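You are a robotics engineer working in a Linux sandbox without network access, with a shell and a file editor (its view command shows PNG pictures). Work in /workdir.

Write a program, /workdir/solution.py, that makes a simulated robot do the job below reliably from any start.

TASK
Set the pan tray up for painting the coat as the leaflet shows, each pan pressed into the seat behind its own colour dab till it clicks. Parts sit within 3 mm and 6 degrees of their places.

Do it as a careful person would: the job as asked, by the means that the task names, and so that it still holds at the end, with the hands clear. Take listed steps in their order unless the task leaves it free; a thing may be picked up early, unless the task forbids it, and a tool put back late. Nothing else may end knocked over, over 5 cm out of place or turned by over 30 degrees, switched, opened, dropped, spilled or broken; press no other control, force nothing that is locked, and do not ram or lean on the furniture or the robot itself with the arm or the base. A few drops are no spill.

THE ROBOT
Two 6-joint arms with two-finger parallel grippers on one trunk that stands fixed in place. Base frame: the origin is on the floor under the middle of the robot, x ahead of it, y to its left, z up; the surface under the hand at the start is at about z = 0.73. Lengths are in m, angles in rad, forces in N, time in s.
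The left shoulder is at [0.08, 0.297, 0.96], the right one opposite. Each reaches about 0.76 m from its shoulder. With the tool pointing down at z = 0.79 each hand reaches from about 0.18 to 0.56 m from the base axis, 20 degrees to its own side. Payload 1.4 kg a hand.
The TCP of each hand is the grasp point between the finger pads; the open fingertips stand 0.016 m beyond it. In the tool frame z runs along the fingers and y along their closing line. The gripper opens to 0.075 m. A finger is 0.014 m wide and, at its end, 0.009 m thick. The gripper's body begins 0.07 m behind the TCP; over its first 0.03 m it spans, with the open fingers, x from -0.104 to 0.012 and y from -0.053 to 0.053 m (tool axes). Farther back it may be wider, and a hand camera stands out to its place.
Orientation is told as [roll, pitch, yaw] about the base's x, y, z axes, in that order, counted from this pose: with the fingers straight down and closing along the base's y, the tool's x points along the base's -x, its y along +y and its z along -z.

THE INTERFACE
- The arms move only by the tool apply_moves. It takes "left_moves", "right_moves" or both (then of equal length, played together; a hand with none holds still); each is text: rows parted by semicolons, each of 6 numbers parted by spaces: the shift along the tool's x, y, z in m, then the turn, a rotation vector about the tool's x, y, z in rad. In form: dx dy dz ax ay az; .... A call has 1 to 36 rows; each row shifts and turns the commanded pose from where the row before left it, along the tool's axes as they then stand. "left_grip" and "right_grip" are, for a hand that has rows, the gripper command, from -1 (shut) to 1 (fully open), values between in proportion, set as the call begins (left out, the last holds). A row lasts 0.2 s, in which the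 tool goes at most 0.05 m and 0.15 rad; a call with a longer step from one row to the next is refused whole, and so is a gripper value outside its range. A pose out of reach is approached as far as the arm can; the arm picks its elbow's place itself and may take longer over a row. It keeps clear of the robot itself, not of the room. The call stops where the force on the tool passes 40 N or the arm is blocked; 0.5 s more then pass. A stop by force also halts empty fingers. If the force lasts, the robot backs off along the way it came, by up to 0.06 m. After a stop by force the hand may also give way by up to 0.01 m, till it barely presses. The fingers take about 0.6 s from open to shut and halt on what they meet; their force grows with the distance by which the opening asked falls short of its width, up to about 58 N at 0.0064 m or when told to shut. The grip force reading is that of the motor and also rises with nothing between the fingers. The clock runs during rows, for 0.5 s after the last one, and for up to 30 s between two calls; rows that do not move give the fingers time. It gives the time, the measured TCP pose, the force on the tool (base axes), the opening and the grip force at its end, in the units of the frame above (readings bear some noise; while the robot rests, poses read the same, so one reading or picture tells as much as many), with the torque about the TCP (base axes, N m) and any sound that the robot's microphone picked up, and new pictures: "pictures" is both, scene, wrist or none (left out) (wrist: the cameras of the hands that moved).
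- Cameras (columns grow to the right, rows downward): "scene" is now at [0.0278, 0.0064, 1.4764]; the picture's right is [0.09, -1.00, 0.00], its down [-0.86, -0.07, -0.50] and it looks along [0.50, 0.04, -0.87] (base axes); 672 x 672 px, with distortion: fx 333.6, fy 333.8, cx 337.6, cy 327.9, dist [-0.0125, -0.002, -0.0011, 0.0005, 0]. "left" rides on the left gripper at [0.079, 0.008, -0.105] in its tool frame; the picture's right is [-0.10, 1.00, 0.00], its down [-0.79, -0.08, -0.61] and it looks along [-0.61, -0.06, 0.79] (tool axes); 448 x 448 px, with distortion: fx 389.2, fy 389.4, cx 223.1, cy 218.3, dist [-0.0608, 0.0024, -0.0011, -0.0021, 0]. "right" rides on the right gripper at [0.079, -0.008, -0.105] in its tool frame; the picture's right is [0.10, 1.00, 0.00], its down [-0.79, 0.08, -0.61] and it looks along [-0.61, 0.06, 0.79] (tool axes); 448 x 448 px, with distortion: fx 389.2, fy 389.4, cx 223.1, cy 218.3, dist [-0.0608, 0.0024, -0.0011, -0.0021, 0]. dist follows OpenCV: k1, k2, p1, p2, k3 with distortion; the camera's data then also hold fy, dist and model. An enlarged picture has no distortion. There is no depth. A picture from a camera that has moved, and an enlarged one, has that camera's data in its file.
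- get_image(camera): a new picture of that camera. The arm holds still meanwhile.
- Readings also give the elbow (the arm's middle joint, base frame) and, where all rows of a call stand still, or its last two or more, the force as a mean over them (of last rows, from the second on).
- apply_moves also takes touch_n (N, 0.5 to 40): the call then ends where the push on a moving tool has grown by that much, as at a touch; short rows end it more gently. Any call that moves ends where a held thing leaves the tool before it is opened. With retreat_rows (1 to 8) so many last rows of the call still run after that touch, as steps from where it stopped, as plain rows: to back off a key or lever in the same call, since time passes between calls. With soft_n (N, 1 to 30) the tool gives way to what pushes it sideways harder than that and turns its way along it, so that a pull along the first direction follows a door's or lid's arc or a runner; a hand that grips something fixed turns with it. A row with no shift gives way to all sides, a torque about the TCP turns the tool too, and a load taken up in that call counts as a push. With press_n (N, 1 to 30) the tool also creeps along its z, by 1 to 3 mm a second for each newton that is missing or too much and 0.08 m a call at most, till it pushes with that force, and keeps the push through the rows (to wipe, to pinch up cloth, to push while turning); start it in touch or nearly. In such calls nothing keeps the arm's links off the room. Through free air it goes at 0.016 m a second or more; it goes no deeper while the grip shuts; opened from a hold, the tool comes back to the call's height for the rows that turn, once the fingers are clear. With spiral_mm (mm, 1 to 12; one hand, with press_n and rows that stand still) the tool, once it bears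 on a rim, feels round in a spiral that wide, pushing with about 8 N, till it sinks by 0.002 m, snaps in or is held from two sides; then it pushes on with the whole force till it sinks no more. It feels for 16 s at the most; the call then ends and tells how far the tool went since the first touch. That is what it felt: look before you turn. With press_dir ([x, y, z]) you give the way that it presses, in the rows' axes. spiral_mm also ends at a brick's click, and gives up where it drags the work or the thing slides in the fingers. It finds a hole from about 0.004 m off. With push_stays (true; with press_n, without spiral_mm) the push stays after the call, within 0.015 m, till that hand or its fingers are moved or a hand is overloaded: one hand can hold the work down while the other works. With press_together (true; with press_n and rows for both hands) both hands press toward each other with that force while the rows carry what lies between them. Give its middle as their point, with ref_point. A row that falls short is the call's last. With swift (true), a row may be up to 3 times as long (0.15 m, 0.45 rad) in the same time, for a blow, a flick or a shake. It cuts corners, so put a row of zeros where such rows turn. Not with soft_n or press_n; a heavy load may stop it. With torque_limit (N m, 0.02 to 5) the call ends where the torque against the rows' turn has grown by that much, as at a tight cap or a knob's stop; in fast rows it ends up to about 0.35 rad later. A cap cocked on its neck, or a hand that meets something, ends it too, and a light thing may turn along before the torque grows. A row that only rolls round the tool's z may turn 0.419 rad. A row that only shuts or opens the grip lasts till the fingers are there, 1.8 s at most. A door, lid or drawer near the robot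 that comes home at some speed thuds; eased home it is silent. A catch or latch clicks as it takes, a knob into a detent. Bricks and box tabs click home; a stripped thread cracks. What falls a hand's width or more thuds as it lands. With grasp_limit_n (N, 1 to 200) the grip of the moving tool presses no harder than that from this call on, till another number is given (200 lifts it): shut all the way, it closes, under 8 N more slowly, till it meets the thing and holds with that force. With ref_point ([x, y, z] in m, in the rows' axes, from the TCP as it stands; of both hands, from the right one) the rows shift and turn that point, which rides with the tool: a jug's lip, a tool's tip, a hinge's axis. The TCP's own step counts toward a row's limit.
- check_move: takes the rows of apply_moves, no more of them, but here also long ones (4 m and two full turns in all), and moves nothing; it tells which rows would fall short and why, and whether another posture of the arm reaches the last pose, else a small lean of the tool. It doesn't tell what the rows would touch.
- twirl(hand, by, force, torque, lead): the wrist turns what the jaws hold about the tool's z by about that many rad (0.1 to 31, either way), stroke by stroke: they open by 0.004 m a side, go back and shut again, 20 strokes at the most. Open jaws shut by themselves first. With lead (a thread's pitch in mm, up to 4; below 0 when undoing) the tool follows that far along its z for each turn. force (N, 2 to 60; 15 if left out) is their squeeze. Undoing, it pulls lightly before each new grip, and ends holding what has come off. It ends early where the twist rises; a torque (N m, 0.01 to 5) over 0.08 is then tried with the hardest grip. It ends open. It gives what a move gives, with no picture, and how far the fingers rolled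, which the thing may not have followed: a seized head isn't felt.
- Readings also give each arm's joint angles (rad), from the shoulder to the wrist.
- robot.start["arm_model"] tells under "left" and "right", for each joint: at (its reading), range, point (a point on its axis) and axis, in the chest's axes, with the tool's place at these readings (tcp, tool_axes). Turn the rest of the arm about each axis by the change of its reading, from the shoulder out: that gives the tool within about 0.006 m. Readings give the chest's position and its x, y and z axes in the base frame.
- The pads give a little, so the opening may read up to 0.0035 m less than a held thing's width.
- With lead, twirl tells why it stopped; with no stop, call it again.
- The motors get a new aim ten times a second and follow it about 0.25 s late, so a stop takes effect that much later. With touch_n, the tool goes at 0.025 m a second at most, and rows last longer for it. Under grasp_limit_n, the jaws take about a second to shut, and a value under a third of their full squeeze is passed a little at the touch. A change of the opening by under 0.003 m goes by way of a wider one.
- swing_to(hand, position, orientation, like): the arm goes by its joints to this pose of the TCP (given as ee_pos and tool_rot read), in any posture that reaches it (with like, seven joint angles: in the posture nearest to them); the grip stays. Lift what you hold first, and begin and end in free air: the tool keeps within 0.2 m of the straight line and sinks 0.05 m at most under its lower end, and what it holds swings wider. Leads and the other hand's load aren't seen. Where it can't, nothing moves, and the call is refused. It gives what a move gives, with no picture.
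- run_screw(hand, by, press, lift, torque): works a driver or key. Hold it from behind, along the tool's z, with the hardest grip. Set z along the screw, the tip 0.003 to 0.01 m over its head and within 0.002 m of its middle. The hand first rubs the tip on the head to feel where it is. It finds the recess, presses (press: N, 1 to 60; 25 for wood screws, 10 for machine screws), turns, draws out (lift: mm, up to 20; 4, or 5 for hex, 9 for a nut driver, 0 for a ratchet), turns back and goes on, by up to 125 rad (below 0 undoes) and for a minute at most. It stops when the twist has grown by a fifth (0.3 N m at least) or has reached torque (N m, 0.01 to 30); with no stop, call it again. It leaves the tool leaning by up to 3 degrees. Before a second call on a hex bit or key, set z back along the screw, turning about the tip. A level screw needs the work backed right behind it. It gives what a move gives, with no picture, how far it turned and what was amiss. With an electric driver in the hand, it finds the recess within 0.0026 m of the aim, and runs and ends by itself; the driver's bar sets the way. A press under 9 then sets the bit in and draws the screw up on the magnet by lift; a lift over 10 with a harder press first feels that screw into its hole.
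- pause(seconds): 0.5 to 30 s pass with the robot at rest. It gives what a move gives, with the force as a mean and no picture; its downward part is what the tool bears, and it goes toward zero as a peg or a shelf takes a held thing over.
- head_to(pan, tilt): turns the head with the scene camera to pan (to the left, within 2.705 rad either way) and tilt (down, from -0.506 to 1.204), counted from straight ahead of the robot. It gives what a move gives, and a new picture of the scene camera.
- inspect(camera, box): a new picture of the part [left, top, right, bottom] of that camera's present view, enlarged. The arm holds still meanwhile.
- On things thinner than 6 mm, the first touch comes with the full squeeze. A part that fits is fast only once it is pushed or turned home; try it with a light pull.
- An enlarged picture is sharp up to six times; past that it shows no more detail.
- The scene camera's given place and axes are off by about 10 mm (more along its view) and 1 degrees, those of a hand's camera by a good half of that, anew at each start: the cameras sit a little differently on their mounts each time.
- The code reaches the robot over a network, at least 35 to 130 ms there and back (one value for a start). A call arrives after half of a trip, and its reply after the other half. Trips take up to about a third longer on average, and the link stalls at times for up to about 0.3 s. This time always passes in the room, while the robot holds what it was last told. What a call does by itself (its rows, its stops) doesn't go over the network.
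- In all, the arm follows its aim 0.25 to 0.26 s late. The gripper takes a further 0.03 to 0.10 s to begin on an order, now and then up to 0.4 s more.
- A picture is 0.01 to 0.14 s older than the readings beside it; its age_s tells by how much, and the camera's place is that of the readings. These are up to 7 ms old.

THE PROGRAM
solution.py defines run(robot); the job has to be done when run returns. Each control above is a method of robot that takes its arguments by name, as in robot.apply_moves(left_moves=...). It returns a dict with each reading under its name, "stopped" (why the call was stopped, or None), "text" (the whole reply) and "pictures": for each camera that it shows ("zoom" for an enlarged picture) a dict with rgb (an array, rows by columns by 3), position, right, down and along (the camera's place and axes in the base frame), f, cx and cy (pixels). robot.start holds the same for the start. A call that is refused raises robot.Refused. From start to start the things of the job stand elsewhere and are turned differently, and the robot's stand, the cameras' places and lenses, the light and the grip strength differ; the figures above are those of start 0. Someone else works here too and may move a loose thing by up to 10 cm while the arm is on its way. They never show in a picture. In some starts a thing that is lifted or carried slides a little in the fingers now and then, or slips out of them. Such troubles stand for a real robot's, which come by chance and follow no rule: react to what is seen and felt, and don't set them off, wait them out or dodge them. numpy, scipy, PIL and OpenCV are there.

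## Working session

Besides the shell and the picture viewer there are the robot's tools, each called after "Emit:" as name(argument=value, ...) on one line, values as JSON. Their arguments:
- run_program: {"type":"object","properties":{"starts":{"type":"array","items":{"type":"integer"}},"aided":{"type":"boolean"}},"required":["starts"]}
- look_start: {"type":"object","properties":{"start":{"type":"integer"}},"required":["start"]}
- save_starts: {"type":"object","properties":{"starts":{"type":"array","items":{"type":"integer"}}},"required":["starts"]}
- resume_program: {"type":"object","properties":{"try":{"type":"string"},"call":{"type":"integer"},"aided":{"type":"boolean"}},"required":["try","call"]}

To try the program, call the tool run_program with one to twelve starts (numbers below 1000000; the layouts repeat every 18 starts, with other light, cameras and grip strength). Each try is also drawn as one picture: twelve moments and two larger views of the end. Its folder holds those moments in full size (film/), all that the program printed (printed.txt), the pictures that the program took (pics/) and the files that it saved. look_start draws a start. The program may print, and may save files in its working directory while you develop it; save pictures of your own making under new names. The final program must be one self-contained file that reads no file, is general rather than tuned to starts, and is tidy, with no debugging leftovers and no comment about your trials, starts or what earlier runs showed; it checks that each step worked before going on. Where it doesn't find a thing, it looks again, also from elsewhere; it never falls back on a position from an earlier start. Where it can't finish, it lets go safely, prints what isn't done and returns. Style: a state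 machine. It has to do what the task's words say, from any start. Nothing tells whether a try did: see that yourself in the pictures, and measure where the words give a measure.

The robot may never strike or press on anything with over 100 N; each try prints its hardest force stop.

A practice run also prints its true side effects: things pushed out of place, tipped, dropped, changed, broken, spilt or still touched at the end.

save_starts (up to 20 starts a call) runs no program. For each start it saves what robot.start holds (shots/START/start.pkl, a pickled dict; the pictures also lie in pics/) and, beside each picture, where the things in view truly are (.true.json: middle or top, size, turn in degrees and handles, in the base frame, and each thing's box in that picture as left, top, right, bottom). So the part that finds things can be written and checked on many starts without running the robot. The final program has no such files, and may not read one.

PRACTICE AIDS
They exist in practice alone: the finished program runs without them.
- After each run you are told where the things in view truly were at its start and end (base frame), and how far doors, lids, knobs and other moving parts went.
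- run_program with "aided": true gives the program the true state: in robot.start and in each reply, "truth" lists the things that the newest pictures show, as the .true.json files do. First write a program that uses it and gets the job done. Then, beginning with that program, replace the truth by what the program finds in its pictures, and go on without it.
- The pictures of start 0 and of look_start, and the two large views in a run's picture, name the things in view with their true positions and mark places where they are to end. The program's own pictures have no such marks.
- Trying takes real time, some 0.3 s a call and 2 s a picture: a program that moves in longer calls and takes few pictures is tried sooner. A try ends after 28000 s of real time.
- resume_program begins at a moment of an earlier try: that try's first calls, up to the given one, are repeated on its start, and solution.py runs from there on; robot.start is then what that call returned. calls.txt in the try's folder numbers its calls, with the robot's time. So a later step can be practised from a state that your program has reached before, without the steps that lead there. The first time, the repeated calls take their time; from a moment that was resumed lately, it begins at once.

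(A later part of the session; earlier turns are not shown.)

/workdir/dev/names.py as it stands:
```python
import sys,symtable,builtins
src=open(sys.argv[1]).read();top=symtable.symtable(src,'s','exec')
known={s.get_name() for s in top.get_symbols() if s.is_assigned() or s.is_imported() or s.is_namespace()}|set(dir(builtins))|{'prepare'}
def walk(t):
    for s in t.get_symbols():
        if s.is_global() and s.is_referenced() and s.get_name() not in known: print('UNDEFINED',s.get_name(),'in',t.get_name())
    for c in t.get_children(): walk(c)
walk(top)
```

```bash
cd /workdir; cat src/p6_*.py; cat src/p2_*.py
```

```text
# ---------------------------------------------------------------------------------- planning

PLAYS = (1.8, 2.8, 4, 6)                    # how far each finger may open to let go
PICK_PLAYS = np.array((7, 3.5, 2.2))        # and to get round a part
SEAT_WEIGHT, MAT_WEIGHT = 2.5, 0.5          # how much an awkward hand counts there
RELAY_COST = 4.0
PUSH_OPENING = 4.0
STRAINED = 9.0                              # a pick that costs more calls for the finer holds
# The part of a shape that the pads may bear on, and the axes along which they close, with a cost.
PINCHES = {PAN: (PAN.half, [(Y, 0), (X, 0.5)]), REST: (REST.half, [(Y, 0), (X, 1.5)]),
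           DIPPER: ((4, 19, 15), [(Y, 0)]), DISH: ((4, 26, 9), [(Y, 0)]), BRUSH: ((40, 5, 3), [(Y, 0)])}
# A wall's distance from the middle, its width between flat pads, and how the tool may lean along it.
WALLS = {DIPPER: (17.5, 3.5, (-15, 0, 15)), REST: (0, 8, range(-50, 51, 10))}
# The tool's pose on a part and the width between the pads: once shut, and as the fingers go round it.
HOLD = np.dtype([("pose", float, (4, 4)), ("width", float), ("entry", float, (4, 4)), ("gape", float),
                 ("cost", float), ("skew", float), ("start", float, (4, 4)), ("play", float)])


@functools.cache
def holds_of(shape, fine):
    """The ways to pinch a shape. A scant pinch costs more; skew is how far it lies beside the middle."""
    face, axes = PINCHES[shape]
    pad = np.array([(x, 0, z) for x in np.arange(-6.5, 7) for z in np.arange(-7.5, 16)])
    grid = ((range(0, 360, 5), range(-8, 9, 4), range(-16, 10, 2)) if fine
            else (range(0, 360, 10), [0], np.arange(-6, 10, 1.25)))
    found = []
    for (axis, extra), angle, aside, depth in itertools.product(axes, *grid):
        H = spin(Z, 90 * axis[0]) @ spin(Y, angle) @ pose((aside, 0, depth - 16))
        touched = apply(H, pad)
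        touched = touched[(abs(touched) <= face).all(1)]
        if len(touched) > 25:
            middle, width = touched.mean(0), 2 * shape.half @ axis
            cost = extra + 2 * np.log(250 / len(touched)) + norm(middle[:2]) / 8
            # The thin brush rest may be met at a slant: it swivels as the pads close.
            for slant in (0, 13, -13, 26, -26) if fine and shape is REST and axis is Y and H[2, 2] < 0 else [0]:
                entry = pose(middle, Z * slant) @ pose(-middle) @ H
                found.append((H, width, entry, width + 0.8 * abs(slant), cost + abs(slant) / 4, norm(middle[:2]), pose(), 0))
    return np.array(found + (tipping_holds(shape) if fine and shape in WALLS else []), HOLD)


def tipping_holds(shape):
    """Pinches on top of a wall that is met at a tilt, for a longer reach: the part tips as the pads close."""
    out, width, leans = WALLS[shape]
    found = []
    for yaw, lean, tip, depth in itertools.product((0, 180), leans, range(15, 56, 5), (15, 12, 9)):
        middle = np.array([0, out, shape.half[2] - depth / 2])
        H = pose(middle, Z * yaw) @ spin(Y, 180 + lean) @ pose((0, 0, depth / 2 - 16))
        entry = pose(middle, -X * tip) @ pose(-middle) @ H
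        found.append((H, width, entry, width + depth * tip // 60, 45 / depth + tip / 6, out, pose(), 0))
    return found


class Leg:
    """One carry of a part: with this arm and hold, from one pose of the part to another."""

    def __init__(self, cost, arm, pick, end, last):
        self.cost, self.arm, self.pick, self.end, self.last = cost, arm, pick, end, last
        self.hold, self.width, self.entry, self.start, self.play = pick[["pose", "width", "entry", "start", "play"]][0]
        self.opening = min(pick["gape"][0] + 2 * self.play, OPEN)


def efforts(arm, part, holds, T, obstacles, play, entering=False):
    """For each hold of a part at a pose: its cost, and the look-alike pose that suits it best."""
    poses, widths = (holds["entry"], holds["gape"]) if entering else (holds["pose"], holds["width"])
    alike = T @ np.array(part.shape.same)
    tools = alike[:, None] @ poses
    room = arm.leeway(tools).clip(-1)
    lean, eye = 180 - tilt(tools), tools[..., 2, :3] @ CAMERA
    cost = 10 * np.exp(-room / 6) + (lean / 25) ** 2 + ((90 - eye).clip(0) / 40) ** 2
    for tool in (tool for failed_arm, tool in part.failed if failed_arm is arm):
        near = norm(tools[..., :3, 3] - tool[:3, 3], axis=-1) < 25
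        cost += 3 * near * (np.sum(tools[..., :3, :3] * tool[:3, :3], axis=(-2, -1)) > 2.95)
    cost[(room < 0) | (lean > 62) | (cost > cost.min(0) + 4)] = np.inf
    for width in np.unique(widths):
        live = np.isfinite(cost) & (widths == width)
        if live.any():
            clear = clearance(obstacles, tools[live], hand_cloud(width + 2 * play), 7).clip(0)
            cost[live] += np.where(clear > 0.8, 4 * np.exp(-clear / 1.5), np.inf)
    return cost.min(0), alike[cost.argmin(0)]


def cheapest(holds, count):
    return holds[np.argsort(holds["cost"])[:count]]


def picks(arm, part, obstacles, fine):
    """The holds with the cost of taking a part up by them, its look-alike pose and each finger's play."""
    holds = holds_of(part.shape, fine).copy()
    costs, starts = map(np.array, zip(*(efforts(arm, part, holds, part.T, obstacles, play, True) for play in PICK_PLAYS)))
    costs += 14 / PICK_PLAYS[:, None] - 2
    choice = costs.argmin(0), np.arange(len(holds))
    holds["cost"] += costs[choice]
    holds["start"], holds["play"] = starts[choice], PICK_PLAYS[choice[0]]
    return cheapest(holds, 400)


def carrying(arm, part, holds, T, obstacles, last):
    """The cheapest carry to a pose by one of these holds."""
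    cost, ends = efforts(arm, part, holds, T, obstacles, PLAYS[0] if last else PICK_PLAYS[0])
    totals = holds["cost"] + (SEAT_WEIGHT * cost + (holds["skew"] / 5) ** 2 if last else MAT_WEIGHT * cost)
    k = totals.argmin()
    return Leg(totals[k], arm, holds[[k]], ends[k], last)


def landings(world, part, obstacles, stance):
    """Poses of a part at roomy places on the mat, handy for both arms."""
    spots = np.array([world.mat @ pose((x, y, 0)) for x in range(-150, 136, 15) for y in range(-320, 321, 20)])
    standing = [(T, np.add(half, Z * 40), is_round) for T, half, is_round in obstacles[2:]]
    room = clearance(standing, spots, np.array([[0, 0, 0, part.shape.half.max()]]), 30)
    merit = room - 0.06 * norm(spots[:, :2, 3] - (380, 0), axis=1)
    chosen = []
    for k in np.argsort(-merit):
        if room[k] > 6 and len(chosen) < 7 and all(norm(spots[k] - other) > 60 for other in chosen):
            chosen.append(spots[k])
    height = -apply(stance, part.bulk)[:, 2].min()
    yaws = range(0, 360 if stance[2, 2] < 0.5 or part.shape is BRUSH else 1 if part.shape.round else 180, 30)
    return [spot @ pose(Z * height, Z * yaw) @ stance for spot in chosen for yaw in yaws]


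def plan_leg(world, arms, part):
    """The best next carry: home if one hold serves well for that, else to a spot on the mat."""
    obstacles = world.obstacles(but=part)
    for fine in (False, True):
        taking = {arm: picks(arm, part, obstacles, fine) for arm in arms}
        easiest = min(holds["cost"][0] for holds in taking.values())
        if easiest < STRAINED:
            break
    legs = [carrying(arm, part, holds, part.goal, obstacles, True) for arm, holds in taking.items()]
    seating = {arm: holds_of(part.shape, False).copy() for arm in arms}
    for arm, holds in seating.items():
        holds["cost"] += SEAT_WEIGHT * efforts(arm, part, holds, part.goal, obstacles, PLAYS[0])[0]
    detour = RELAY_COST + 2 * part.relays
    if min(leg.cost for leg in legs) > easiest + detour + min(holds["cost"].min() for holds in seating.values()):
        for T in landings(world, part, obstacles, pose()):
            onward = min(((holds := cheapest(seating[arm], 100))["cost"]
                          + efforts(arm, part, holds, T, obstacles, PICK_PLAYS[0])[0]).min() for arm in arms)
            for arm, holds in taking.items():
                legs.append(carrying(arm, part, holds, T, obstacles, False))
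                legs[-1].cost += detour + onward
    if tilt(part.T) > 135 and part.shape is not BRUSH:      # upside down: first onto its side
        legs = [carrying(arm, part, holds, T, obstacles, False) for arm, holds in taking.items()
                for T in landings(world, part, obstacles, part.shape.stances[1])]
    return best_of(legs)


def plan_put_down(world, part, leg, grip):
    """A carry that frees the hand of what it holds: to the mat, or else back to where it was."""
    obstacles, hold = world.obstacles(but=part), leg.pick.copy()
    hold["pose"] = inv(grip)
    legs = [carrying(leg.arm, part, hold, T, obstacles, False) for T in landings(world, part, obstacles, pose())]
    return best_of(legs) or Leg(0, leg.arm, hold, leg.start, False)


def plan_push(world, arm, part):
    """A tool pose with the lowest spot of the shut fingertips on the middle of a seated pan."""
    pushes = np.zeros(22, HOLD)
    pushes["pose"] = [pose(Z * PAN.half[2], Z * yaw) @ spin(Y, 180 + lean) @ pose((7 * np.sign(lean), 0, -16))
                      for yaw in (0, 90) for lean in range(-50, 51, 10)]
    pushes["width"] = PUSH_OPENING
    leg = best_of([carrying(arm, part, pushes, part.goal, world.obstacles(but=part), True)])
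    if leg is None:
        raise Trouble("the fingertips cannot get at it")
    return leg.end @ leg.hold


def best_of(legs):
    return min((leg for leg in legs if np.isfinite(leg.cost)), key=lambda leg: leg.cost, default=None)
# ------------------------------------------------------------------ the things and their places

MAT_TOP, MAT_THICKNESS = 738.0, 8.0
ROBOT_FRONT = 172.0                         # the edge of the plate that carries the arms
PLATE = 11.0                                # the tray's floor over the mat
SEATS = [(x, 108.0 - 37 * k) for x in (68.0, 4.0) for k in range(5)]    # the back row first
DAB_BEFORE_SEAT = 27.5
RINGS = [(67.9, -98.1), (7.9, -98.1), (-60.1, -98.1)]
SLOT, FIXED_REST = (-64.2, 52.1), (-64.2, -21.9)
NOTCH, NOTCH_FLOOR = 14.0, 16.0
BRUSH_MIDDLE = 24.1
# Blocks in the frame of the tray or the mat: x, y, half length, half width, top.
ON_TRAY = [(0, 0, 100, 135, PLATE), (*SEATS[2], 21, 91, PLATE + 3.5), (*SEATS[7], 21, 91, PLATE + 3.5),
           (4, -98, 88, 30, PLATE + 4.7), (*SLOT, 30.6, 8, PLATE + 5.6), (*FIXED_REST, 27, 4, PLATE + 24)]
BRUSH_STANDS = [(x, y) for x in (-124, -64) for y in (-217, -287)]
ON_MAT = [(40, -200, 260, 637, -MAT_THICKNESS), (-10, 0, 170, 350, 0), (20, -295, 31, 8, 6)]
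ON_MAT += [(x, y, 12.5, 4, 8) for x, y in BRUSH_STANDS]
POSTS = [(x + side * 9, y, 3.5, 4, 16) for x, y in BRUSH_STANDS for side in (1, -1)]
# Lightness and chroma against the mat.
WHITE, STEEL, BLACK = (0.9, 0.01, 0.03, -0.04), (-0.2, 0.04, 0.01, -0.05), (-0.8, 0.03, 0, -0.03)
TEAL, BLUE, YELLOW = (0.1, -0.15, 0.1, 0.05), (-0.3, -0.3, -0.14, 0.44), (0.15, 0.75, 0.42, -1.17)


def add_rest(shape, centre):
    outer, inner = [(26.9, 11.4), (22.35, 11.4), (19.4, 7.6), (19.4, 3.6)], [(8.6, 3.6), (8.6, 7.6), (5.75, 11.4)]
    shape.slab(centre, 3.9, [(26.9, -12)] + outer + inner,
               [[(0, -12), (26.9, -12), (26.9, 3.6)], [(0, 3.6)] + inner, [(26.9, 3.6)] + outer])


def tray_shape():
    shape = Shape((100, 135, 35), step=4.0)
    walls = [(seat, 17.3, 12.45, 3.45, -1) for seat in SEATS]
    walls += [(seat, 21.0, 91.1, 3.45, 1) for seat in (SEATS[2], SEATS[7])]
    walls += [(SLOT, 27.5, 4.6, 5.6, -1), (SLOT, 30.6, 8.0, 5.6, 1)]
    for place, half_x, half_y, height, facing in walls:
        shape.frame((*place, PLATE + height), half_x, half_y)
        if half_y > 5:
            shape.frame((*place, PLATE), half_x, half_y, facing)
    for place, bore in zip(RINGS, (19.43, 19.43, 26.43)):
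        for radius, facing in ((bore, -1), (bore + 3.55, 1)):
            shape.ring((*place, PLATE + 4.7), radius)
            shape.ring((*place, PLATE), radius, facing)
    add_rest(shape, (*FIXED_REST, PLATE + 12))
    shape.frame((0, 0, PLATE - 3), 97, 132, -1, rounding=3)
    return shape


def pan_shape(painted):
    shape = Shape((17, 12, 7))
    shape.slab((0, 0, 0), 12, [(17, -3.85), (17, 7)], [])
    shape.frame((0, 0, -7), 14, 9)
    shape.solids = [hull(np.r_[corners((-17, -12, -3.85), (17, 12, 7)), corners((-14, -9, -7), (14, 9, 7))])]
    if painted:
        shape.frame((0, 0, 7.1), 15.55, 10.55)
    shape.skin = np.array([(x, y, 7.0) for x in (-11, 0, 11) for y in (-6, 0, 6)])
    shape.same.append(spin(Z, 180))
    shape.stances += [spin(X, 90), spin(X, 180), spin(Y, 90)]
    return shape


def rest_shape():
    shape = Shape((27, 4, 12))
    add_rest(shape, (0, 0, 0))
    shape.skin = np.array([(x, 0, z) for x in range(-24, 25, 8) for z in (-6, 2)], float)
    shape.same.append(spin(Z, 180))
    shape.stances += [spin(X, 90), spin(X, 180)]
    return shape


def brush_shape():
    shape = Shape((80, 5, 5))
    butt = [(-77 - 3 * np.cos(angle), 3.1 * np.sin(angle)) for angle in np.linspace(0, np.pi / 2, 9)]
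    shape.turned(X, butt + [(-58, 4.93), (40, 4.93), (59, 3.7), (66, 4), (79, 0.8)])
    for station, radius in ((40, 5), (59.5, 3.7)):
        hoop = circle((0, 0, station), radius, 20)[:, ::-1]
        for a, b in zip(hoop, np.roll(hoop, 1, axis=0)):
            shape.path([a, b], (a + b) * (0, 1, 1) / (2 * radius))
    shape.solids = [hull(corners((-76, -3, -3), (76, 3, 3)))]
    shape.skin = np.outer(np.arange(-76, 40, 6), X)
    shape.same = [spin(X, roll + flip) for flip in (0, 180) for roll in (0, 10, -10, 20, -20)]
    return shape


def stands_shape():
    shape = Shape()
    horn = [(11.85, 0), (11.85, 15.5), (8.2, 15.5), (5.4, 11.6), (5.4, 8)]
    for x, y in BRUSH_STANDS:
        shape.slab((x, y, 0), 3.9, horn, [[(0, 0), (11.85, 0), (11.85, 8)], horn])
    return shape


def hand_shape(opening):
    """The fingers and the gripper's body in the tool frame."""
    shape = Shape()
    for side in (1, -1):
        def spot(x, out, z):
            return x, side * (opening / 2 + out), z
        shape.path([spot(8.2, 1.67, 11.2), spot(8.4, 6.18, -15.1), spot(8.6, 22.57, -54.9)])
        if opening > 60:
            shape.path([spot(-2.8, -1.46, 11.2), spot(-41.1, 0.95, -28.9)])
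        levels = [[spot(x, out, z) for x in (8.5, back) for out in (inner, outer)] for z, back, inner, outer
                  in ((15, -3, -1, 1.5), (-15, -28, 0, 6.2), (-70, -80, 0, 29))]
        shape.solids += [hull(levels[0] + levels[1]), hull(levels[1] + levels[2])]
    shape.solids.append(hull(corners((-104, -53, -100), (10, 53, -66))))
    return shape


TRAY, REST, BRUSH = tray_shape(), rest_shape(), brush_shape()
PAN, BLANK_PAN = pan_shape(True), pan_shape(False)      # white paint makes no edge in its pan
DIPPER, DISH = Cup(19, 30, 1.5, 2, (18.75, 14.05)), Cup(26, 18, 3.15, 4, (24.4, 7.4))
STANDS = stands_shape()
MAT = Shape((170, 350, 0), step=6.0)
MAT.frame((-10, 0, 0), 170, 350)
TRAY_ON_MAT = Shape(step=8.0)               # as much as a picture of the whole table shows
TRAY_ON_MAT.frame((-10, 0, 0), 170, 350)
TRAY_ON_MAT.frame((0, 0, PLATE - 2), 100, 135)
LEAFLET = Shape((4, 210, 150), step=5.0)    # from the middle of its foot, z up along the sheet
LEAFLET.path([(0, 210, 120), (0, 210, 0), (0, -210, 0), (0, -210, 120)])
LEAFLET_SLANT = 25.0
```

```bash
cd /workdir; cat src/p4_*.py; cat build.sh; cat dev/hook.py; cat dev/x6.py
```

```text
# ------------------------------------------------------------------------------- the work place

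TIPS = np.array([pose()] + [pose(turn=axis * angle) for axis in circle((0, 0, 0), 1, 12) for angle in range(4, 33, 4)])


class Part:
    """A loose thing: how it looks, where it lies (T, None while unknown) and where it belongs."""

    def __init__(self, name, shape, tone, seat, depth):
        self.name, self.shape, self.tone = name, shape, np.array(tone)
        self.look = BLANK_PAN if shape is PAN and unlike(self.tone, np.array(WHITE)) < 1.5 else shape
        self.seat = seat                    # its place in the tray's frame
        self.goal = None                    # and in the world
        self.depth = depth                  # how far it sinks past the rim of its seat
        self.bulk = shape.bulk() * ((1, 0, 1) if shape is BRUSH else 1)
        self.T = None
        self.home = False
        self.clicked = self.fast = False    # a pan: whether it has clicked in, and no catch has let go since
        self.crooked = 0                    # how far it looked turned from its goal
        self.tries = self.relays = 0
        self.failed = []                    # (arm, tool pose) of the holds that did not work
        self.sought = []                    # the places where a hand's camera did not find it
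        self.post = None                    # (arm, tool pose) from which it was seen in its seat

    def off_goal(self, T):
        """The least shift and turn that take a pose of the part to its goal."""
        return gap(T, likest(self.shape, self.goal, T))

    def sits(self, T, leeway=1):
        """Whether a pose of the part is that in its seat, as near as a camera tells."""
        off = self.off_goal(T) / leeway
        return norm(off[:2]) < 1.8 and abs(off[2]) < 2.8 and norm(off[3:]) < 3.8


def likest(shape, T, other):
    """Among the poses that look the same as T, the one turned least from another."""
    if shape.round or shape is BRUSH:
        turn = (inv(T) @ other)[:3, :3]
        a, b = (0, 1) if shape.round else (1, 2)
        return T @ spin(shape.axis, np.degrees(np.arctan2(turn[b, a] - turn[a, b], turn[a, a] + turn[b, b])))
    return max((T @ same for same in shape.same), key=lambda S: np.sum(S[:3, :3] * other[:3, :3]))


def levelled(shape, T):
    """The nearest pose in which a shape lies flat."""
    if shape is BRUSH:
        return pose(T[:3, 3], Z * np.degrees(np.arctan2(T[1, 0], T[0, 0])))
    up = T[2, :3]
    if shape.round:
        flat = Z * np.sign(up[2]) if abs(up[2]) > 0.7 else up * (1, 1, 0)
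    else:
        flat = np.where(abs(up) == abs(up).max(), up, 0)
    turn = Rotation.align_vectors([Z], [T[:3, :3] @ flat / norm(flat)])[0]
    return pose(T[:3, 3], turn.as_matrix() @ T[:3, :3])


def attitudes(shape, tumbled):
    """The turns in which a search tries a shape."""
    if shape is BRUSH:
        return [] if tumbled else [spin(Z, yaw) for yaw in range(2, 362, 4)]
    if shape.round and not tumbled:
        return [pose()] + [spin(Z, yaw) @ spin(X, 20) for yaw in range(0, 360, 45)]
    return [spin(Z, yaw) @ stance for stance in (shape.stances[1:] if tumbled else shape.stances[:1])
            for yaw in range(0, 360 if abs(stance[2, 2]) < 0.5 else 1 if shape.round else 180, 15)]


class World:
    """The tray, the leaflet and the parts, as the cameras have found them."""

    def __init__(self, tray, leaflet, dabs):
        self.mat, self.tray, self.leaflet = tray, None, leaflet

        def part(name, shape, tone, place, floor, depth, yaw=0):
            return Part(name, shape, tone, pose((*place, floor + shape.half[2]), Z * yaw), depth)

        self.parts = [part(f"pan {k % 5 + 1} of the {('back', 'front')[k // 5]} row", PAN, dab, seat, PLATE, 3.5)
                      for k, (seat, dab) in enumerate(zip(SEATS, dabs))]
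        self.parts += [part(f"{name} dipper", DIPPER, STEEL, ring, PLATE, 4.7)
                       for name, ring in zip(("back", "front"), RINGS)]
        self.rest = part("brush rest", REST, BLACK, SLOT, PLATE, 5.6)
        self.parts += [part("mixing dish", DISH, TEAL, RINGS[2], PLATE, 4.7), self.rest]
        self.parts += [part(f"{name} brush", BRUSH, tone, (SLOT[0] + side * NOTCH, BRUSH_MIDDLE),
                            PLATE + NOTCH_FLOOR, 5, 90)
                       for name, tone, side in (("blue", BLUE, 1), ("yellow", YELLOW, -1))]
        self.put_tray(tray)

    def put_tray(self, tray):
        """Notes where the tray is, with the seats and what sits in them."""
        self.tray = tray
        for part in self.parts:
            part.goal = tray @ part.seat
            if part.home:
                part.T = part.goal

    def floor(self, points):
        """The height of the table, the mat or the tray under some points."""
        heights = np.full(len(points), -MAT_THICKNESS)
        for frame, blocks in ((self.mat, ON_MAT), (self.tray, ON_TRAY)):
            x, y, _ = apply(inv(frame), points).T
            for middle_x, middle_y, half_x, half_y, top in blocks:
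                heights[(abs(x - middle_x) <= half_x) & (abs(y - middle_y) <= half_y) & (heights < top)] = top
        return MAT_TOP + heights

    def obstacles(self, but=None):
        """All that a hand must keep clear of, as (pose, half size, whether round); table and mat come first."""
        found = [(frame @ pose((x, y, top - 50)), (half_x, half_y, 50), False)
                 for frame, blocks in ((self.mat, ON_MAT + POSTS), (self.tray, ON_TRAY))
                 for x, y, half_x, half_y, top in blocks]
        found += [(part.T, part.shape.half, part.shape.round)
                  for part in self.parts if part is not but and part.T is not None]
        found += [(self.leaflet @ pose((30, 0, 150)), (35, 215, 160), False),
                  (self.mat @ pose((430, 740, 200)), (300, 300, 600), False),       # the shelf
                  (pose((0, 0, 825)), (ROBOT_FRONT, 430, 17), False)]
        return found + [(pose((60, y, 930)), (62, 62, 90), True) for y in (-300, 300)]

    def misfit(self, view, part, T):
        """How little the colour seen at a pose is that of the part."""
        spots = apply(T, part.shape.skin)
        spots = spots[view.shows(spots)]
        if len(spots) < 3:
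            return 1.0
        tone, eye = view.tones(view.colour(spots)), view.camera[:3, 3] - T[:3, 3]
        if part.shape is PAN and eye @ T[:3, 2] < 0.13 * norm(eye):         # its paint does not show
            return 0.7 + unlike(tone, np.array(WHITE) - (0.3, 0, 0, 0)) / 2
        return unlike(tone, part.tone)

    def rise(self, part, T, footprint=1.0):
        """How far a pose, or each of a stack, must go up for the part to just touch what is under it."""
        under, points = apply(T, footprint * part.bulk), apply(T, part.bulk)
        return (self.floor(under.reshape(-1, 3)).reshape(under.shape[:-1]) - points[..., 2]).max(-1)

    def uneven(self, part, T):
        """Whether a part at this pose lies on or near a step, where it may be tipped."""
        return np.ptp(self.floor(apply(T, 1.2 * part.bulk))) > 0

    def on_tray(self, T):
        return (abs((inv(self.tray) @ T)[:2, 3]) < TRAY.half[:2] + 10).all()

    def laid(self, part, T):
        """A pose put down on what is under it, and levelled unless it is plainly tipped."""
        flat = levelled(part.shape, T)
        T = flat if part.shape is BRUSH or norm(gap(T, flat)[3:]) < 6 else T
        return raised(T, self.rise(part, T, 0.85))

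    def settle(self, view, part, T, thorough):
        """Fits a pose near T in which the part lies level or tipped over an edge: (pose, support)."""
        results = []
        for tipping in (False, True):
            S, sight = T, T[:3, 3] - view.camera[:3, 3]
            for reaches in ((4, 3, 2), (2, 1.5)):
                S = levelled(part.shape, S)
                if tipping:
                    tips = pose(S[:3, 3]) @ TIPS @ pose(turn=S[:3, :3])
                    S = tips[self.rise(part, tips).argmin()]
                footprint = 1 if tipping or part.shape is BRUSH else 0.2
                for _ in range(3):
                    S = pose(0.8 * sight * self.rise(part, S, footprint) / sight[2]) @ S
                lean = 3 if tipping else 0.3
                spread = (4, 4, 0.7, lean, lean, 8)
                S, support, _ = fit([view], part.shape, S, spread, reaches=reaches)
            if thorough:
                S, support, _ = locate(view, part.shape, S, spread)
            results.append((S, support - 0.03 * max(self.rise(part, S, 0.75) - 2, 0)))
            if part.shape is BRUSH or support < 0.3 or not self.uneven(part, S):
                break
        return max(results, key=lambda result: result[1])

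    def sightings(self, view, parts, tumbled):
        """Places in a picture where one of these parts, all of one shape, may lie."""
        shape = parts[0].shape
        tones = [part.tone for part in parts] + ([np.array(WHITE)] if tumbled and shape is PAN else [])
        seen = view.tones(halved(view.smooth))
        tint = np.max([np.exp(-unlike(seen, tone) ** 2 / 2) for tone in tones], axis=0).astype(np.float32) * view.open
        tinted = cv2.erode(tint, np.ones((2, 2))) > 0.5
        turns = [raised(turn, -apply(turn, parts[0].bulk)[:, 2].min()) for turn in attitudes(shape, tumbled)]
        rough = []
        for x, y in itertools.product(range(-150, 400, 150), range(-680, 400, 150)):
            tile = self.mat @ pose((x, y, 0))
            pixels = view.project(apply(tile, corners((-70, -70, 0), (70, 70, 20))))
            (left, top), (right, bottom) = np.clip([pixels.min(0), pixels.max(0)], 0, view.size).astype(int) // 2
            if tinted[top:bottom, left:right].any():
                for turn in turns:
                    rough += slide(view, shape, tile @ turn, 90, 0, tint, 1 + len(parts) // 2)
        chosen = []
        for _, T in sorted(rough, key=lambda pair: -pair[0]):
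            close = sum(norm(T[:3, 3] - other[:3, 3]) < 14 for other in chosen)
            if close < 3 and self.on_table(T):
                chosen.append(T)
                if len(chosen) == 3 * len(parts) + 8:
                    break

        def rated(T, thorough):
            T, support = self.settle(view, parts[0], T, thorough)
            merit = slide(view, shape, T, 0, 0, tint)[0][0]
            unlikely = 0.1 * round(tilt(T) / 90)
            return (0.6 * support + 0.7 * merit) * min(1, view.share(shape, T) + 0.2) - unlikely, view, T

        found = [rated(slide(view, shape, T, 6, 0, tint)[0][1], False) for T in chosen]
        best = []
        for quality, _, T in sorted(found, key=lambda item: -item[0]):
            new = all(norm(gap(likest(shape, T, other), other)) > 10 for other in best)
            if new and quality > 0.45 and min(self.misfit(view, part, T) for part in parts) < 3:
                best.append(T)
        return found + [rated(T, True) for T in best[:len(parts) + 2]]

    def on_table(self, T):
        x, y, _ = (inv(self.mat) @ T)[:3, 3]
        behind, along, _ = (inv(self.leaflet) @ T)[:3, 3]
        return -230 < x < 480 and y < 440 and not (behind > -8 and abs(along) < 225 + behind / 2)

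    def follow_tray(self, views):
        """Finds the tray again, in case that it has been shifted."""
        tries = [self.tray] + [T for yaw in range(-20, 21, 4) for _, T in slide(views[0], TRAY, self.tray @ spin(Z, yaw), 120, 0)]
        T, support, _ = max((fit(views, TRAY, T, (5, 5, 0.01, 0.01, 0.01, 3)) for T in tries), key=lambda result: result[1])
        if support > 0.5 and norm(gap(self.tray, T)) > 1.5:
            self.put_tray(pose((*T[:2, 3], MAT_TOP), Z * gap(pose(), T)[5]))

    def search(self, views):
        """Looks all over the pictures for the parts whose place is not known."""
        known = [(part.shape, part.T) for part in self.parts if part.T is not None]
        for view, thing in itertools.product(views, [(TRAY, self.tray), (MAT, self.mat), (STANDS, self.mat)] + known):
            view.erase(*thing)
        pans, dippers, others = self.parts[:10], self.parts[10:12], self.parts[12:]
        for group in [pans] + [[part] for part in others] + [dippers]:
            missing = [part for part in group if part.T is None]
            ways = (False, True) if any(part.tries for part in missing) else (False,) if missing else ()
            found = [item for view in views for tumbled in ways for item in self.sightings(view, missing, tumbled)]
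            for enough in (0.72, 0.52):
                self.assign(views, [part for part in missing if part.T is None], found, enough)

    def track(self, views, part):
        """Checks that a part is still at its last place. One that was in its seat is only doubted."""
        views = [view for view in views if view.shows(apply(part.T, part.bulk)).all()]
        for view in views:
            view.hide([(other.T, other.shape) for other in self.parts if other is not part and other.T is not None])
            look = part.look.sunk(part.depth) if part.home else part.look
            T, support, _ = locate(view, look, part.T, (4, 4, 0.3, 1, 1, 3), enough=0.7)
            there = support > SURE and self.misfit(view, part, T) < 2.3
            view.hide([])
            if there and part.home:
                part.home = norm(part.off_goal(T)[:2]) < 2.5
            elif there:
                part.T = T
            if there:
                return
        if views:
            part.T, part.home = part.T if part.post else None, False

    def assign(self, views, parts, found, enough):
        """Gives each part the sighting that suits it best."""
        taken = [part.T for part in self.parts if part.T is not None]
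        distinct = []
        for quality, view, T in sorted(found, key=lambda item: -item[0]):
            suits = [quality - 0.03 * self.misfit(view, part, T) ** 2
                     - 0.1 * sum(norm(T[:2, 3] - place) < 15 for place in part.sought) for part in parts]
            if max(suits, default=0) > enough and all(norm(T[:3, 3] - other[:3, 3]) > 15 for other in taken):
                taken.append(T)
                distinct.append((suits, T))
        worth = np.array([suits for suits, _ in distinct]).reshape(len(distinct), len(parts)) - enough
        for row, column in zip(*linear_sum_assignment(np.maximum(worth, 0), maximize=True)):
            if worth[row, column] > 0:
                parts[column].T = distinct[row][1]
                for view in views:
                    view.erase(parts[column].shape, parts[column].T)


def find_tray(view):
    """The tray's rough pose from a picture of the whole table, or None."""
    rough = [pair for x in (350, 500) for y in (-100, 50, 200) for yaw in (-8, -4, 0, 4, 8)
             for pair in slide(view, TRAY_ON_MAT, pose((x, y, MAT_TOP), Z * yaw), 100, 0)]
    fits = [fit([view], TRAY_ON_MAT, T, (20, 20, 15, 1.5, 1.5, 4))
            for _, T in sorted(rough, key=lambda pair: -pair[0])[:5]]
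    T, support, _ = max(fits, key=lambda result: result[1])
    return T if support > 0.45 else None


def refine_tray(views, rough):
    """The tray's pose from enlarged pictures, or None."""
    spread = (20, 20, 15, 1.5, 1.5, 2)
    starts = [T for yaw in (-3, 0, 3) for _, T in slide(views[0], TRAY, rough @ spin(Z, yaw), 80, 0)]
    T, support, _ = max((fit(views, TRAY, T, spread, reaches=(6, 4, 3, 2, 1.5, 1.5)) for T in starts),
                        key=lambda result: result[1])
    return T if support > SURE else None


def take_light(view, tray):
    """Notes the mat's colour in a picture."""
    spots = apply(tray, np.array([(x, y, 0) for x in range(-165, 160, 15) for y in range(-340, 341, 20)
                                  if abs(x) > 110 or abs(y) > 145]))
    spots = spots[view.shows(spots)]
    if len(spots) > 10:
        view.grey = view.colour(spots)


def find_mount(view, mount, opening):
    """The camera's pose in the tool frame, from the fingers in its picture, or None."""
    hand, tool = hand_shape(opening), view.camera @ inv(mount)
    starts = [T for depth in range(-24, 25, 3) for _, T in slide(view, hand, pose(depth * view.camera[:3, 2]) @ tool, 24)]
    T, support, _ = max((fit([view], hand, T, (5, 5, 5, 0.6, 0.6, 0.6), tool, (8, 6, 4, 3, 2, 1.5)) for T in starts),
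                        key=lambda result: result[1])
    return inv(T) @ view.camera if support > 0.8 else None


def find_leaflet(views, tray):
    rough = [pair for view in views for yaw in np.arange(-14, 15, 1.0)
             for pair in slide(view, LEAFLET, tray @ pose((220, 0, -MAT_THICKNESS), Z * yaw)
                               @ spin(Y, LEAFLET_SLANT), 90, 0, count=2)]
    starts = [T for _, T in sorted(rough, key=lambda pair: -pair[0]) if (inv(tray) @ T)[0, 3] > 175][:12]
    fits = [fit(views, LEAFLET, T, (10, 10, 0.3, 0.3, 2, 3)) for T in starts]
    return max(fits, key=lambda result: result[1])[0]


def read_dabs(view, tray):
    patch = np.array([(x - DAB_BEFORE_SEAT, y, PLATE) for x in (-1, 0, 1) for y in (-3, 0, 3, 6)])
    return [view.tones(view.colour(apply(tray, patch + (*seat, 0)))) for seat in SEATS]

#!/bin/bash
# build.sh [final | extra-file]
cd /workdir
if [ "$1" = final ]; then cat src/p*.py > solution.py; else cat src/p*.py dev/hook.py $1 > solution.py; fi
OMP_NUM_THREADS=1 python3 solution.py && python3 dev/names.py solution.py && wc -l solution.py


# ======================= development hook =======================
import pickle, time, traceback, os
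np.set_printoptions(suppress=True, linewidth=200, precision=2)
LOG = []; TRACE = []; JOB = [None]; PIC = [0]; T0 = time.time()
def say(*a):
    TRACE.append(f"[{len(LOG)} t{next((l[2]['time_s'] for l in LOG[::-1] if 'time_s' in l[2]),0)}] " + ' '.join(str(x) for x in a))
class Proxy:
    def __init__(s, robot): s._r = robot; s.start = robot.start; s.Refused = robot.Refused
    def __getattr__(s, name):
        def call(**k):
            r = getattr(s._r, name)(**k)
            light = dict(r); light['pictures'] = {c: {a: b for a, b in p.items() if a != 'rgb'} for c, p in r.get('pictures', {}).items()}
            LOG.append((name, k, light))
            if r.get('pictures'): PIC[0] = len(LOG)
            extra = [l for l in r.get('text', '').split('\n') if l.strip() and not any(l.startswith(p) for p in ('time_s', 'left', 'right', 'chest', 'head pan', 'stopped'))]
            if name != 'apply_moves' and r.get('heard'): say('  HEARD', name, r['heard'])
            if name == 'apply_moves' and (r.get('stopped') or 'press_n' in k or 'touch_n' in k or 'heard' in r.get('text', '') or any('short' in l for l in extra)):
                arm = 'left' if 'left_moves' in k else 'right'
                say('  MOVE', {a: b for a, b in k.items() if 'moves' not in a and a != 'press_dir'}, 'F', r[arm + '_contact_force'], 'w', r[arm + '_width'], (r.get('stopped') or '')[:110], ' | '.join(extra)[:400])
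            return r
        return call
def overlay(view, items, name):
    k = 2; im = cv2.resize(np.uint8(255 * (view.rgb / 255.) ** 0.7), None, fx=k, fy=k, interpolation=cv2.INTER_CUBIC)
    cols = [(255, 0, 0), (0, 200, 0), (0, 120, 255), (255, 0, 255), (255, 160, 0)]
    for j, (shape, T) in enumerate(items):
        for u, w in view.outline(shape, T)[1]:
            cv2.circle(im, (int(((u + .5) * k - .5) * 16), int(((w + .5) * k - .5) * 16)), 18, cols[j % 5], -1, cv2.LINE_AA, 4)
    cv2.imwrite(f'ov_{PIC[0]:04d}_{name}.jpg', im[..., ::-1], [cv2.IMWRITE_JPEG_QUALITY, 85])
LASTFIT = []; _fit = fit
def fit(views, shape, *a, **k):
    r = _fit(views, shape, *a, **k); LASTFIT.append((views[0], shape, r)); return r
SNAP = []
def snap(job, name):
    w = job.world
    SNAP.append(dict(name=name, call=len(LOG), pic=PIC[0], grip=job.grip, part=w.parts.index(job.part) if job.part else None,
                     arm=job.arm.name if job.arm else None, tool=job.arm.tool if job.arm else None, mount=job.arm.mount if job.arm else None,
                     width=job.arm.width if job.arm else None, Ts=[p.T for p in w.parts] if w else None, homes=[p.home for p in w.parts] if w else None,
                     tray=w and w.tray, leg=None if job.leg is None else {k: v for k, v in vars(job.leg).items() if k != 'arm'}))
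def wrap(name):
    f = getattr(Job, name)
    def g(job, *a, **k):
        LASTFIT.clear(); before = job.grip; tb = job.arm.tool if job.arm else None; snap(job, 'in ' + name)
        try:
            return f(job, *a, **k)
        finally:
            try: report(job, name, before, tb)
            except Exception: say('report failed', traceback.format_exc()[-300:])
            snap(job, name)
    setattr(Job, name, g)
def report(job, name, before, tb):
    arm, part, leg = job.arm, job.part, job.leg
    best = lambda shape: max((x for x in LASTFIT if (x[1].half == part.shape.half).all()), key=lambda x: x[2][1], default=None)
    if name in ('start', 'survey') and job.world:
        say(name, 'tray', job.world.tray[:2, 3], 'missing', [p.name for p in job.world.parts if p.T is None], 'doubted', [p.name for p in job.world.parts if p.post and not p.home])
        for j, v in enumerate({id(x[0]): x[0] for x in LASTFIT if x[0] is not job.scene}.values()):
            overlay(v, [(p.shape, p.T) for p in job.world.parts if p.T is not None] + [(TRAY, job.world.tray), (LEAFLET, job.world.leaflet)], f'{name}{j}')
    elif name == 'choose' and part and leg and part.T is not None:
        a, b = leg.start @ leg.entry, leg.end @ leg.hold
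        say(f"== {part.name} at {part.T[:3,3].round(0)} tilt {tilt(part.T):.0f}: {leg.arm.name} c{leg.cost:.1f} w{leg.width:.0f}/{leg.opening:.0f} lean {180-tilt(a):.0f},{180-tilt(b):.0f} slack {slack(posture(leg.arm.side,a)):.0f},{slack(posture(leg.arm.side,b)):.0f}", '' if leg.last else f'via {leg.end[:3,3].round(0)}')
    elif name == 'take_bearing':
        b = max((x for x in LASTFIT if x[1] is STANDS or (x[1].half == TRAY.half).all()), key=lambda x: x[2][1])
        say('  bearing' + (' stands' if b[1] is STANDS else ''), f'{b[2][1]:.2f}', 'd', gap(tb, arm.tool).round(1), '' if job.grip is None else f'off {-part.off_goal(arm.tool @ job.grip).round(1)}')
        overlay(b[0], [(b[1], job.world.tray if b[1] is TRAY else job.world.mat)], 'tray')
    elif name == 'spot':
        b = best(part.shape)
        say('  spot', f'{b[2][1]:.2f}', 'd', gap(tb, arm.tool).round(1), 'err', arm.error(arm.read).round(1))
        overlay(b[0], [(part.look, b[2][0])], 'spot')
    elif name == 'feel' and LASTFIT:
        b = best(part.shape)
        say('  feel', f'{b[2][1]:.2f}', 'w', round(arm.width, 1), 'grip-plan', gap(inv(leg.hold), job.grip).round(1) if job.grip is not None else None)
        overlay(b[0], [(part.look, b[2][0])], 'feel')
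    elif name == 'check':
        b = best(part.shape)
        if b and part.T is not None:
            pass
        if b:
            say('  check', f'{b[2][1]:.2f}', 'off', -part.off_goal(b[2][0]).round(1), 'home', part.home); overlay(b[0], [(part.look, b[2][0])], 'check')
    elif name == 'calibrate':
        say('  mount', arm.mount[:3, 3] - CAMERA * (1, arm.side, 1))
    elif name == 'press' and job.grip is not None:
        say('  pressed:', 'clicked', part.fast, 'offers', job.offers)
    elif name == 'approach':
        pass
    elif name == 'secure':
        say('  secure', part.name, 'catches', job.catches, 'clicked', sum(p.clicked for p in job.world.parts))
    else:
        say(' ', name)
for _n in ('start', 'survey', 'seek', 'choose', 'take_bearing', 'spot', 'feel', 'check', 'calibrate', 'press', 'recover', 'finish', 'revisit', 'secure', 'approach'):
    if hasattr(Job, _n): wrap(_n)
_sink = Arm.sink
def sink(arm, T, *a):
    n = len(LOG); _sink(arm, T, *a); say('  sink', len(LOG) - n, 'miss', gap(T, arm.tool)[:3].round(1), 'lead', arm.lead[:3].round(1), 'Fz', arm.reply[arm.name + '_contact_force'][2])
Arm.sink = sink
_print = print
def print(*a): say('PRINT', *a); _print(f'[{len(LOG)}]', *a)
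def run(robot):
    proxy = Proxy(robot)
    if robot.start['time_s'] > 0:
        pics = {n: robot.get_image(camera=n)['pictures'][n] for n in ('left', 'right')}
        proxy.start = dict(robot.pause(seconds=0.5)); proxy.start['pictures'] = pics
    job = Job(proxy)
    try:
        if 'prepare' in globals(): prepare(job)
        job.run()
    except Exception:
        print(traceback.format_exc())
    finally:
        open('trace.txt', 'w').write('\n'.join(TRACE))
        w = job.world
        pickle.dump(dict(log=LOG, snap=SNAP, tray=w and w.mat, leaflet=w and w.leaflet, tones=w and [p.tone for p in w.parts], mend=job.mend), open('log.pkl', 'wb'))
        _print('real', round(time.time() - T0), 'cpu', round(time.process_time()), 'calls', len(LOG), 'catches', job.catches, 'pops', sum('pop' in str(l[2].get('heard')) for l in LOG))
def prepare(job):
    # only the parts far out; tipping holds are forced for their first pick
    f=Job.choose; far=[]
    def g(j):
        if not far:
            far.extend(p for p in j.world.parts[10:14] if p.T is not None and p.T[0,3]>700)
            for p in j.world.parts:
                if p not in far: p.tries=99
        for p in far:
            if p.tries>5: p.tries=99
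        return f(j)
    Job.choose=g
    ho=holds_of; pk=picks
    def picks2(arm,part,obstacles,fine):
        global holds_of
        if part.relays==0 and part.T[0,3]>700 and part.shape in WALLS:
            holds_of=lambda s,f: np.array(tipping_holds(s),HOLD)[np.array(tipping_holds(s),HOLD)['cost']>8]
        try: return pk(arm,part,obstacles,fine)
        finally: holds_of=ho
    globals()['picks']=picks2
    fin=Job.finish
    def fin2(j):
        for p in j.world.parts:
            if p not in far: p.home=True
        return fin(j)
    Job.finish=fin2
```

```bash
cd /workdir; grep -n "front dipper" runs/020_start13/trace.txt | head; awk '/== front dipper/{f=1} f' runs/020_start13/trace.txt | cut -c1-170 | head -70
```

```text
184:[373 t566.7] == front dipper at [ 191. -152.  750.] tilt 21: right c10.6 w38/52 lean 20,40 slack 47,39 via [ 382. -109.  753.]
186:[375 t577.2] == front dipper at [ 191. -152.  751.] tilt 12: right c8.4 w38/52 lean 19,30 slack 46,34 
248:[509 t734.5] PRINT front dipper: it does not go into its seat
253:[533 t772.2] == front dipper at [260. -12. 757.] tilt 90: left c18.6 w38/52 lean 50,40 slack 24,30 
256:[538 t807.5] == front dipper at [231.  -9. 753.] tilt 0: left c1.4 w38/52 lean 0,0 slack 49,35 
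314:[663 t975.2] PRINT front dipper: it does not go into its seat
319:[683 t1002.4] == front dipper at [232. 133. 753.] tilt 1: right c1.4 w38/52 lean 1,0 slack 24,36 
[373 t566.7] == front dipper at [ 191. -152.  750.] tilt 21: right c10.6 w38/52 lean 20,40 slack 47,39 via [ 382. -109.  753.]
[375 t577.2]   spot 0.75 d [ 6.3 -1.2  2.4  0.   0.   0. ] err [-11.8   8.8   0.8  -1.2  -0.6  -2. ]
[375 t577.2] == front dipper at [ 191. -152.  751.] tilt 12: right c8.4 w38/52 lean 19,30 slack 46,34 
[377 t583.6]   spot 0.73 d [ 0.5  1.2 -1.6  0.  -0.  -0. ] err [-11.4   9.9  -0.8  -1.2  -0.6  -2. ]
[380 t588.2]   spot 0.69 d [-1.4  0.7 -1.9 -0.  -0.  -0. ] err [-13.2  10.6  -2.7  -1.2  -0.6  -2. ]
[386 t595.8]   feel 0.64 w 37.0 grip-plan [-0.1 -0.1  0.3  0.6 -0.3  0.4]
[388 t603.4]   feel 0.82 w 37.0 grip-plan [-0.3  0.1  0.8  0.6  0.3  0.3]
[388 t603.4]   bearing 0.84 d [ 0.9  1.7 -1.5  0.7 -0.5  0.2] off [-0.6  5.1 21.2  0.8 -1.  -0. ]
[390 t606.6]   feel 0.85 w 37.0 grip-plan [-0.4  0.2  1.   0.5  0.2  0.3]
[390 t606.6]   bearing 0.86 d [-0.8  1.4 -0.   0.2 -0.2  0.2] off [-1.4  1.1  9.8 -0.  -0.2  0. ]
[401 t619.6]   sink 11 miss [1.  1.3 2.1] lead [ -5.2  -4.8 -15.4] Fz 7.1
[402 t619.6]   feel 0.86 w 37.0 grip-plan [-0.5  0.2  1.1  0.5  0.2  0.3]
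[402 t619.6]   bearing 0.89 d [ 0.1 -0.5  1.   0.1  0.2 -0.1] off [ 1.1  0.9  2.9  0.7 -0.2  0. ]
[404 t622.5]   pressed: clicked False offers 1
[405 t622.5]   feel 0.86 w 37.0 grip-plan [-0.5  0.2  1.1  0.4  0.2  0.2]
[405 t622.5]   bearing 0.89 d [ 0.2  0.5 -1.2  0.1  0.1 -0.1] off [ 1.   0.9  3.   0.7 -0.2 -0. ]
[407 t623.9]   feel 0.86 w 37.0 grip-plan [-0.5  0.2  1.1  0.4  0.2  0.2]
[407 t623.9]   bearing 0.88 d [ 0.5 -1.5 -0.4  0.1  0.1 -0. ] off [ 0.2 -1.3  6.6 -0.2  0.5  0. ]
[416 t634.8]   sink 9 miss [1.2 1.3 3.7] lead [ -6.1  -2.3 -15.1] Fz 3.9
[417 t634.8]   feel 0.84 w 37.0 grip-plan [-0.5  0.2  1.2  0.3  0.1  0.2]
[417 t634.8]   bearing 0.88 d [ 0.9 -0.5  1.1 -0.2 -0.1 -0.1] off [ 2.3  0.8  4.9 -0.1 -0.7  0. ]
[419 t637.7]   pressed: clicked False offers 2
[420 t637.7]   feel 0.84 w 37.0 grip-plan [-0.5  0.2  1.2  0.3  0.2  0.2]
[420 t637.7]   bearing 0.89 d [-0.3  1.  -0.6  0.  -0.1  0.1] off [ 2.1  0.3  9.7 -1.1 -0.4 -0. ]
[431 t649.3]   sink 11 miss [0.8 0.7 2.1] lead [ -4.4  -1.6 -16.6] Fz 4.6
[432 t649.3]   feel 0.85 w 37.0 grip-plan [-0.5  0.2  1.2  0.3  0.2  0.2]
[432 t649.3]   bearing 0.87 d [-0.9 -0.4  0.8 -0.4 -0.  -0.1] off [-0.9  1.2  2.9 -0.1 -0.2  0. ]
[434 t653.6]   pressed: clicked False offers 3
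[435 t653.6]   feel 0.87 w 37.0 grip-plan [-0.6  0.2  1.2  0.3  0.2  0.2]
[435 t653.6]   bearing 0.86 d [-0.2  1.  -1.3  0.4 -0.1  0.3] off [-1.3  0.2  4.5 -0.1 -0.1 -0. ]
[438 t657.6]   feel 0.85 w 37.0 grip-plan [-0.5  0.2  1.2  0.3  0.2  0.2]
[438 t657.6]   bearing 0.88 d [-0.2  0.   0.1  0.1  0.3 -0. ] off [ 0.6  0.9 11.1  0.4 -0.1  0. ]
[446 t666.2]   sink 8 miss [0.7 0.6 3.8] lead [ -2.5  -3.1 -14.5] Fz 3.1
[447 t666.2]   feel 0.85 w 37.0 grip-plan [-0.5  0.2  1.2  0.3  0.1  0.1]
[447 t666.2]   bearing 0.89 d [ 0.3 -0.3  1.1 -0.2  0.  -0. ] off [ 1.9 -0.7  4.9 -0.2 -0.  -0. ]
[449 t669.1]   pressed: clicked False offers 4
[450 t669.1]   feel 0.84 w 37.0 grip-plan [-0.5  0.2  1.2  0.2  0.1  0.1]
[450 t669.1]   bearing 0.89 d [-0.1  0.5 -0.9  0.  -0.1 -0.1] off [ 3.6  0.5 11.9  0.5 -0.7 -0. ]
[454 t672.8]   feel 0.86 w 37.0 grip-plan [-0.5  0.2  1.2  0.2  0.2  0.1]
[454 t672.8]   bearing 0.88 d [ 0.8 -0.8  0.  -0.1 -0.2 -0.2] off [ 1.3 -1.9 11.5 -0.1 -0.3 -0. ]
[463 t683.9]   sink 9 miss [0.9 0.2 3.6] lead [ -3.    0.2 -14.9] Fz 2.8
[464 t683.9]   feel 0.86 w 37.0 grip-plan [-0.5  0.2  1.2  0.2  0.2  0.1]
[464 t683.9]   bearing 0.88 d [-0.6 -0.7  0.5 -0.1 -0.1  0.2] off [-0.7 -1.5  4.1 -0.1 -0.2  0. ]
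[466 t686.9]   pressed: clicked False offers 5
[467 t686.9]   feel 0.88 w 36.8 grip-plan [-0.5  0.2  1.2  0.2  0.2  0.1]
[467 t686.9]   bearing 0.86 d [-0.5  1.3 -1.   0.1 -0.   0.1] off [-0.3 -2.6 11.  -0.3 -0.2  0. ]
[473 t694.0]   feel 0.87 w 36.8 grip-plan [-0.5  0.2  1.2  0.2  0.1  0.1]
[473 t694.0]   bearing 0.90 d [ 1.2 -0.2  1.1  0.3  0.2 -0.1] off [ 0.5 -0.5 10.1  0.3  0.3 -0. ]
[480 t702.5]   sink 7 miss [1.  1.1 4.8] lead [ -1.8  -2.1 -17.1] Fz 2.8
[481 t702.5]   feel 0.85 w 37.1 grip-plan [-0.5  0.2  1.2  0.2  0.1  0.1]
[481 t702.5]   bearing 0.88 d [-0.  -1.6  0.2 -0.2  0.2 -0.2] off [ 2.1  0.5  5.  -0.1 -0.2 -0. ]
[483 t706.9]   pressed: clicked False offers 6
[484 t706.9]   feel 0.84 w 37.1 grip-plan [-0.5  0.2  1.2  0.2  0.1  0.1]
[484 t706.9]   bearing 0.88 d [ 0.2  1.2 -0.9 -0.  -0.3  0.1] off [ 2.2  0.5 11.4 -0.2 -0.6 -0. ]
[495 t718.5]   sink 11 miss [0.8 0.4 2.3] lead [ -4.6  -0.7 -15. ] Fz 2.6
[496 t718.5]   feel 0.85 w 36.9 grip-plan [-0.6  0.2  1.2  0.2  0.2  0.1]
[496 t718.5]   bearing 0.88 d [-0.5 -1.1  0.9 -0.3  0.   0. ] off [-1.5  1.1  3.2 -0.2 -0.3  0. ]
[498 t721.5]   pressed: clicked False offers 7
[499 t721.5]   feel 0.85 w 37.1 grip-plan [-0.6  0.2  1.2  0.2  0.1  0.1]
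[499 t721.5]   bearing 0.87 d [-0.7  2.1 -1.   0.2 -0.3  0.2] off [-2.3 -0.2  6.9 -0.8  0.   0. ]
[507 t731.8]   sink 8 miss [0.3 0.2 3.8] lead [ -1.2  -1.4 -15. ] Fz 2.3
[508 t731.8]   feel 0.87 w 37.1 grip-plan [-0.5  0.2  1.2  0.2  0.1  0.1]
[508 t731.8]   bearing 0.89 d [-0.3 -0.5  1.2  0.2  0.5 -0.1] off [ 1.8 -2.1  5.   0.3  0.4 -0. ]
[509 t734.5]   pressed: clicked False offers 8
[509 t734.5] PRINT front dipper: it does not go into its seat
[512 t746.9]   recover
[513 t746.9]   feel 0.72 w 37.1 grip-plan [ 0.1 -0.   0.   0.  -0.2  0. ]
[526 t761.4]   sink 12 miss [ 0.3  1.8 -0.2] lead [ -2.6  -5.4 -14.9] Fz 6.9
[533 t772.2] survey tray [382.82  91.44] missing [] doubted []
[533 t772.2] == front dipper at [260. -12. 757.] tilt 90: left c18.6 w38/52 lean 50,40 slack 24,30 
```

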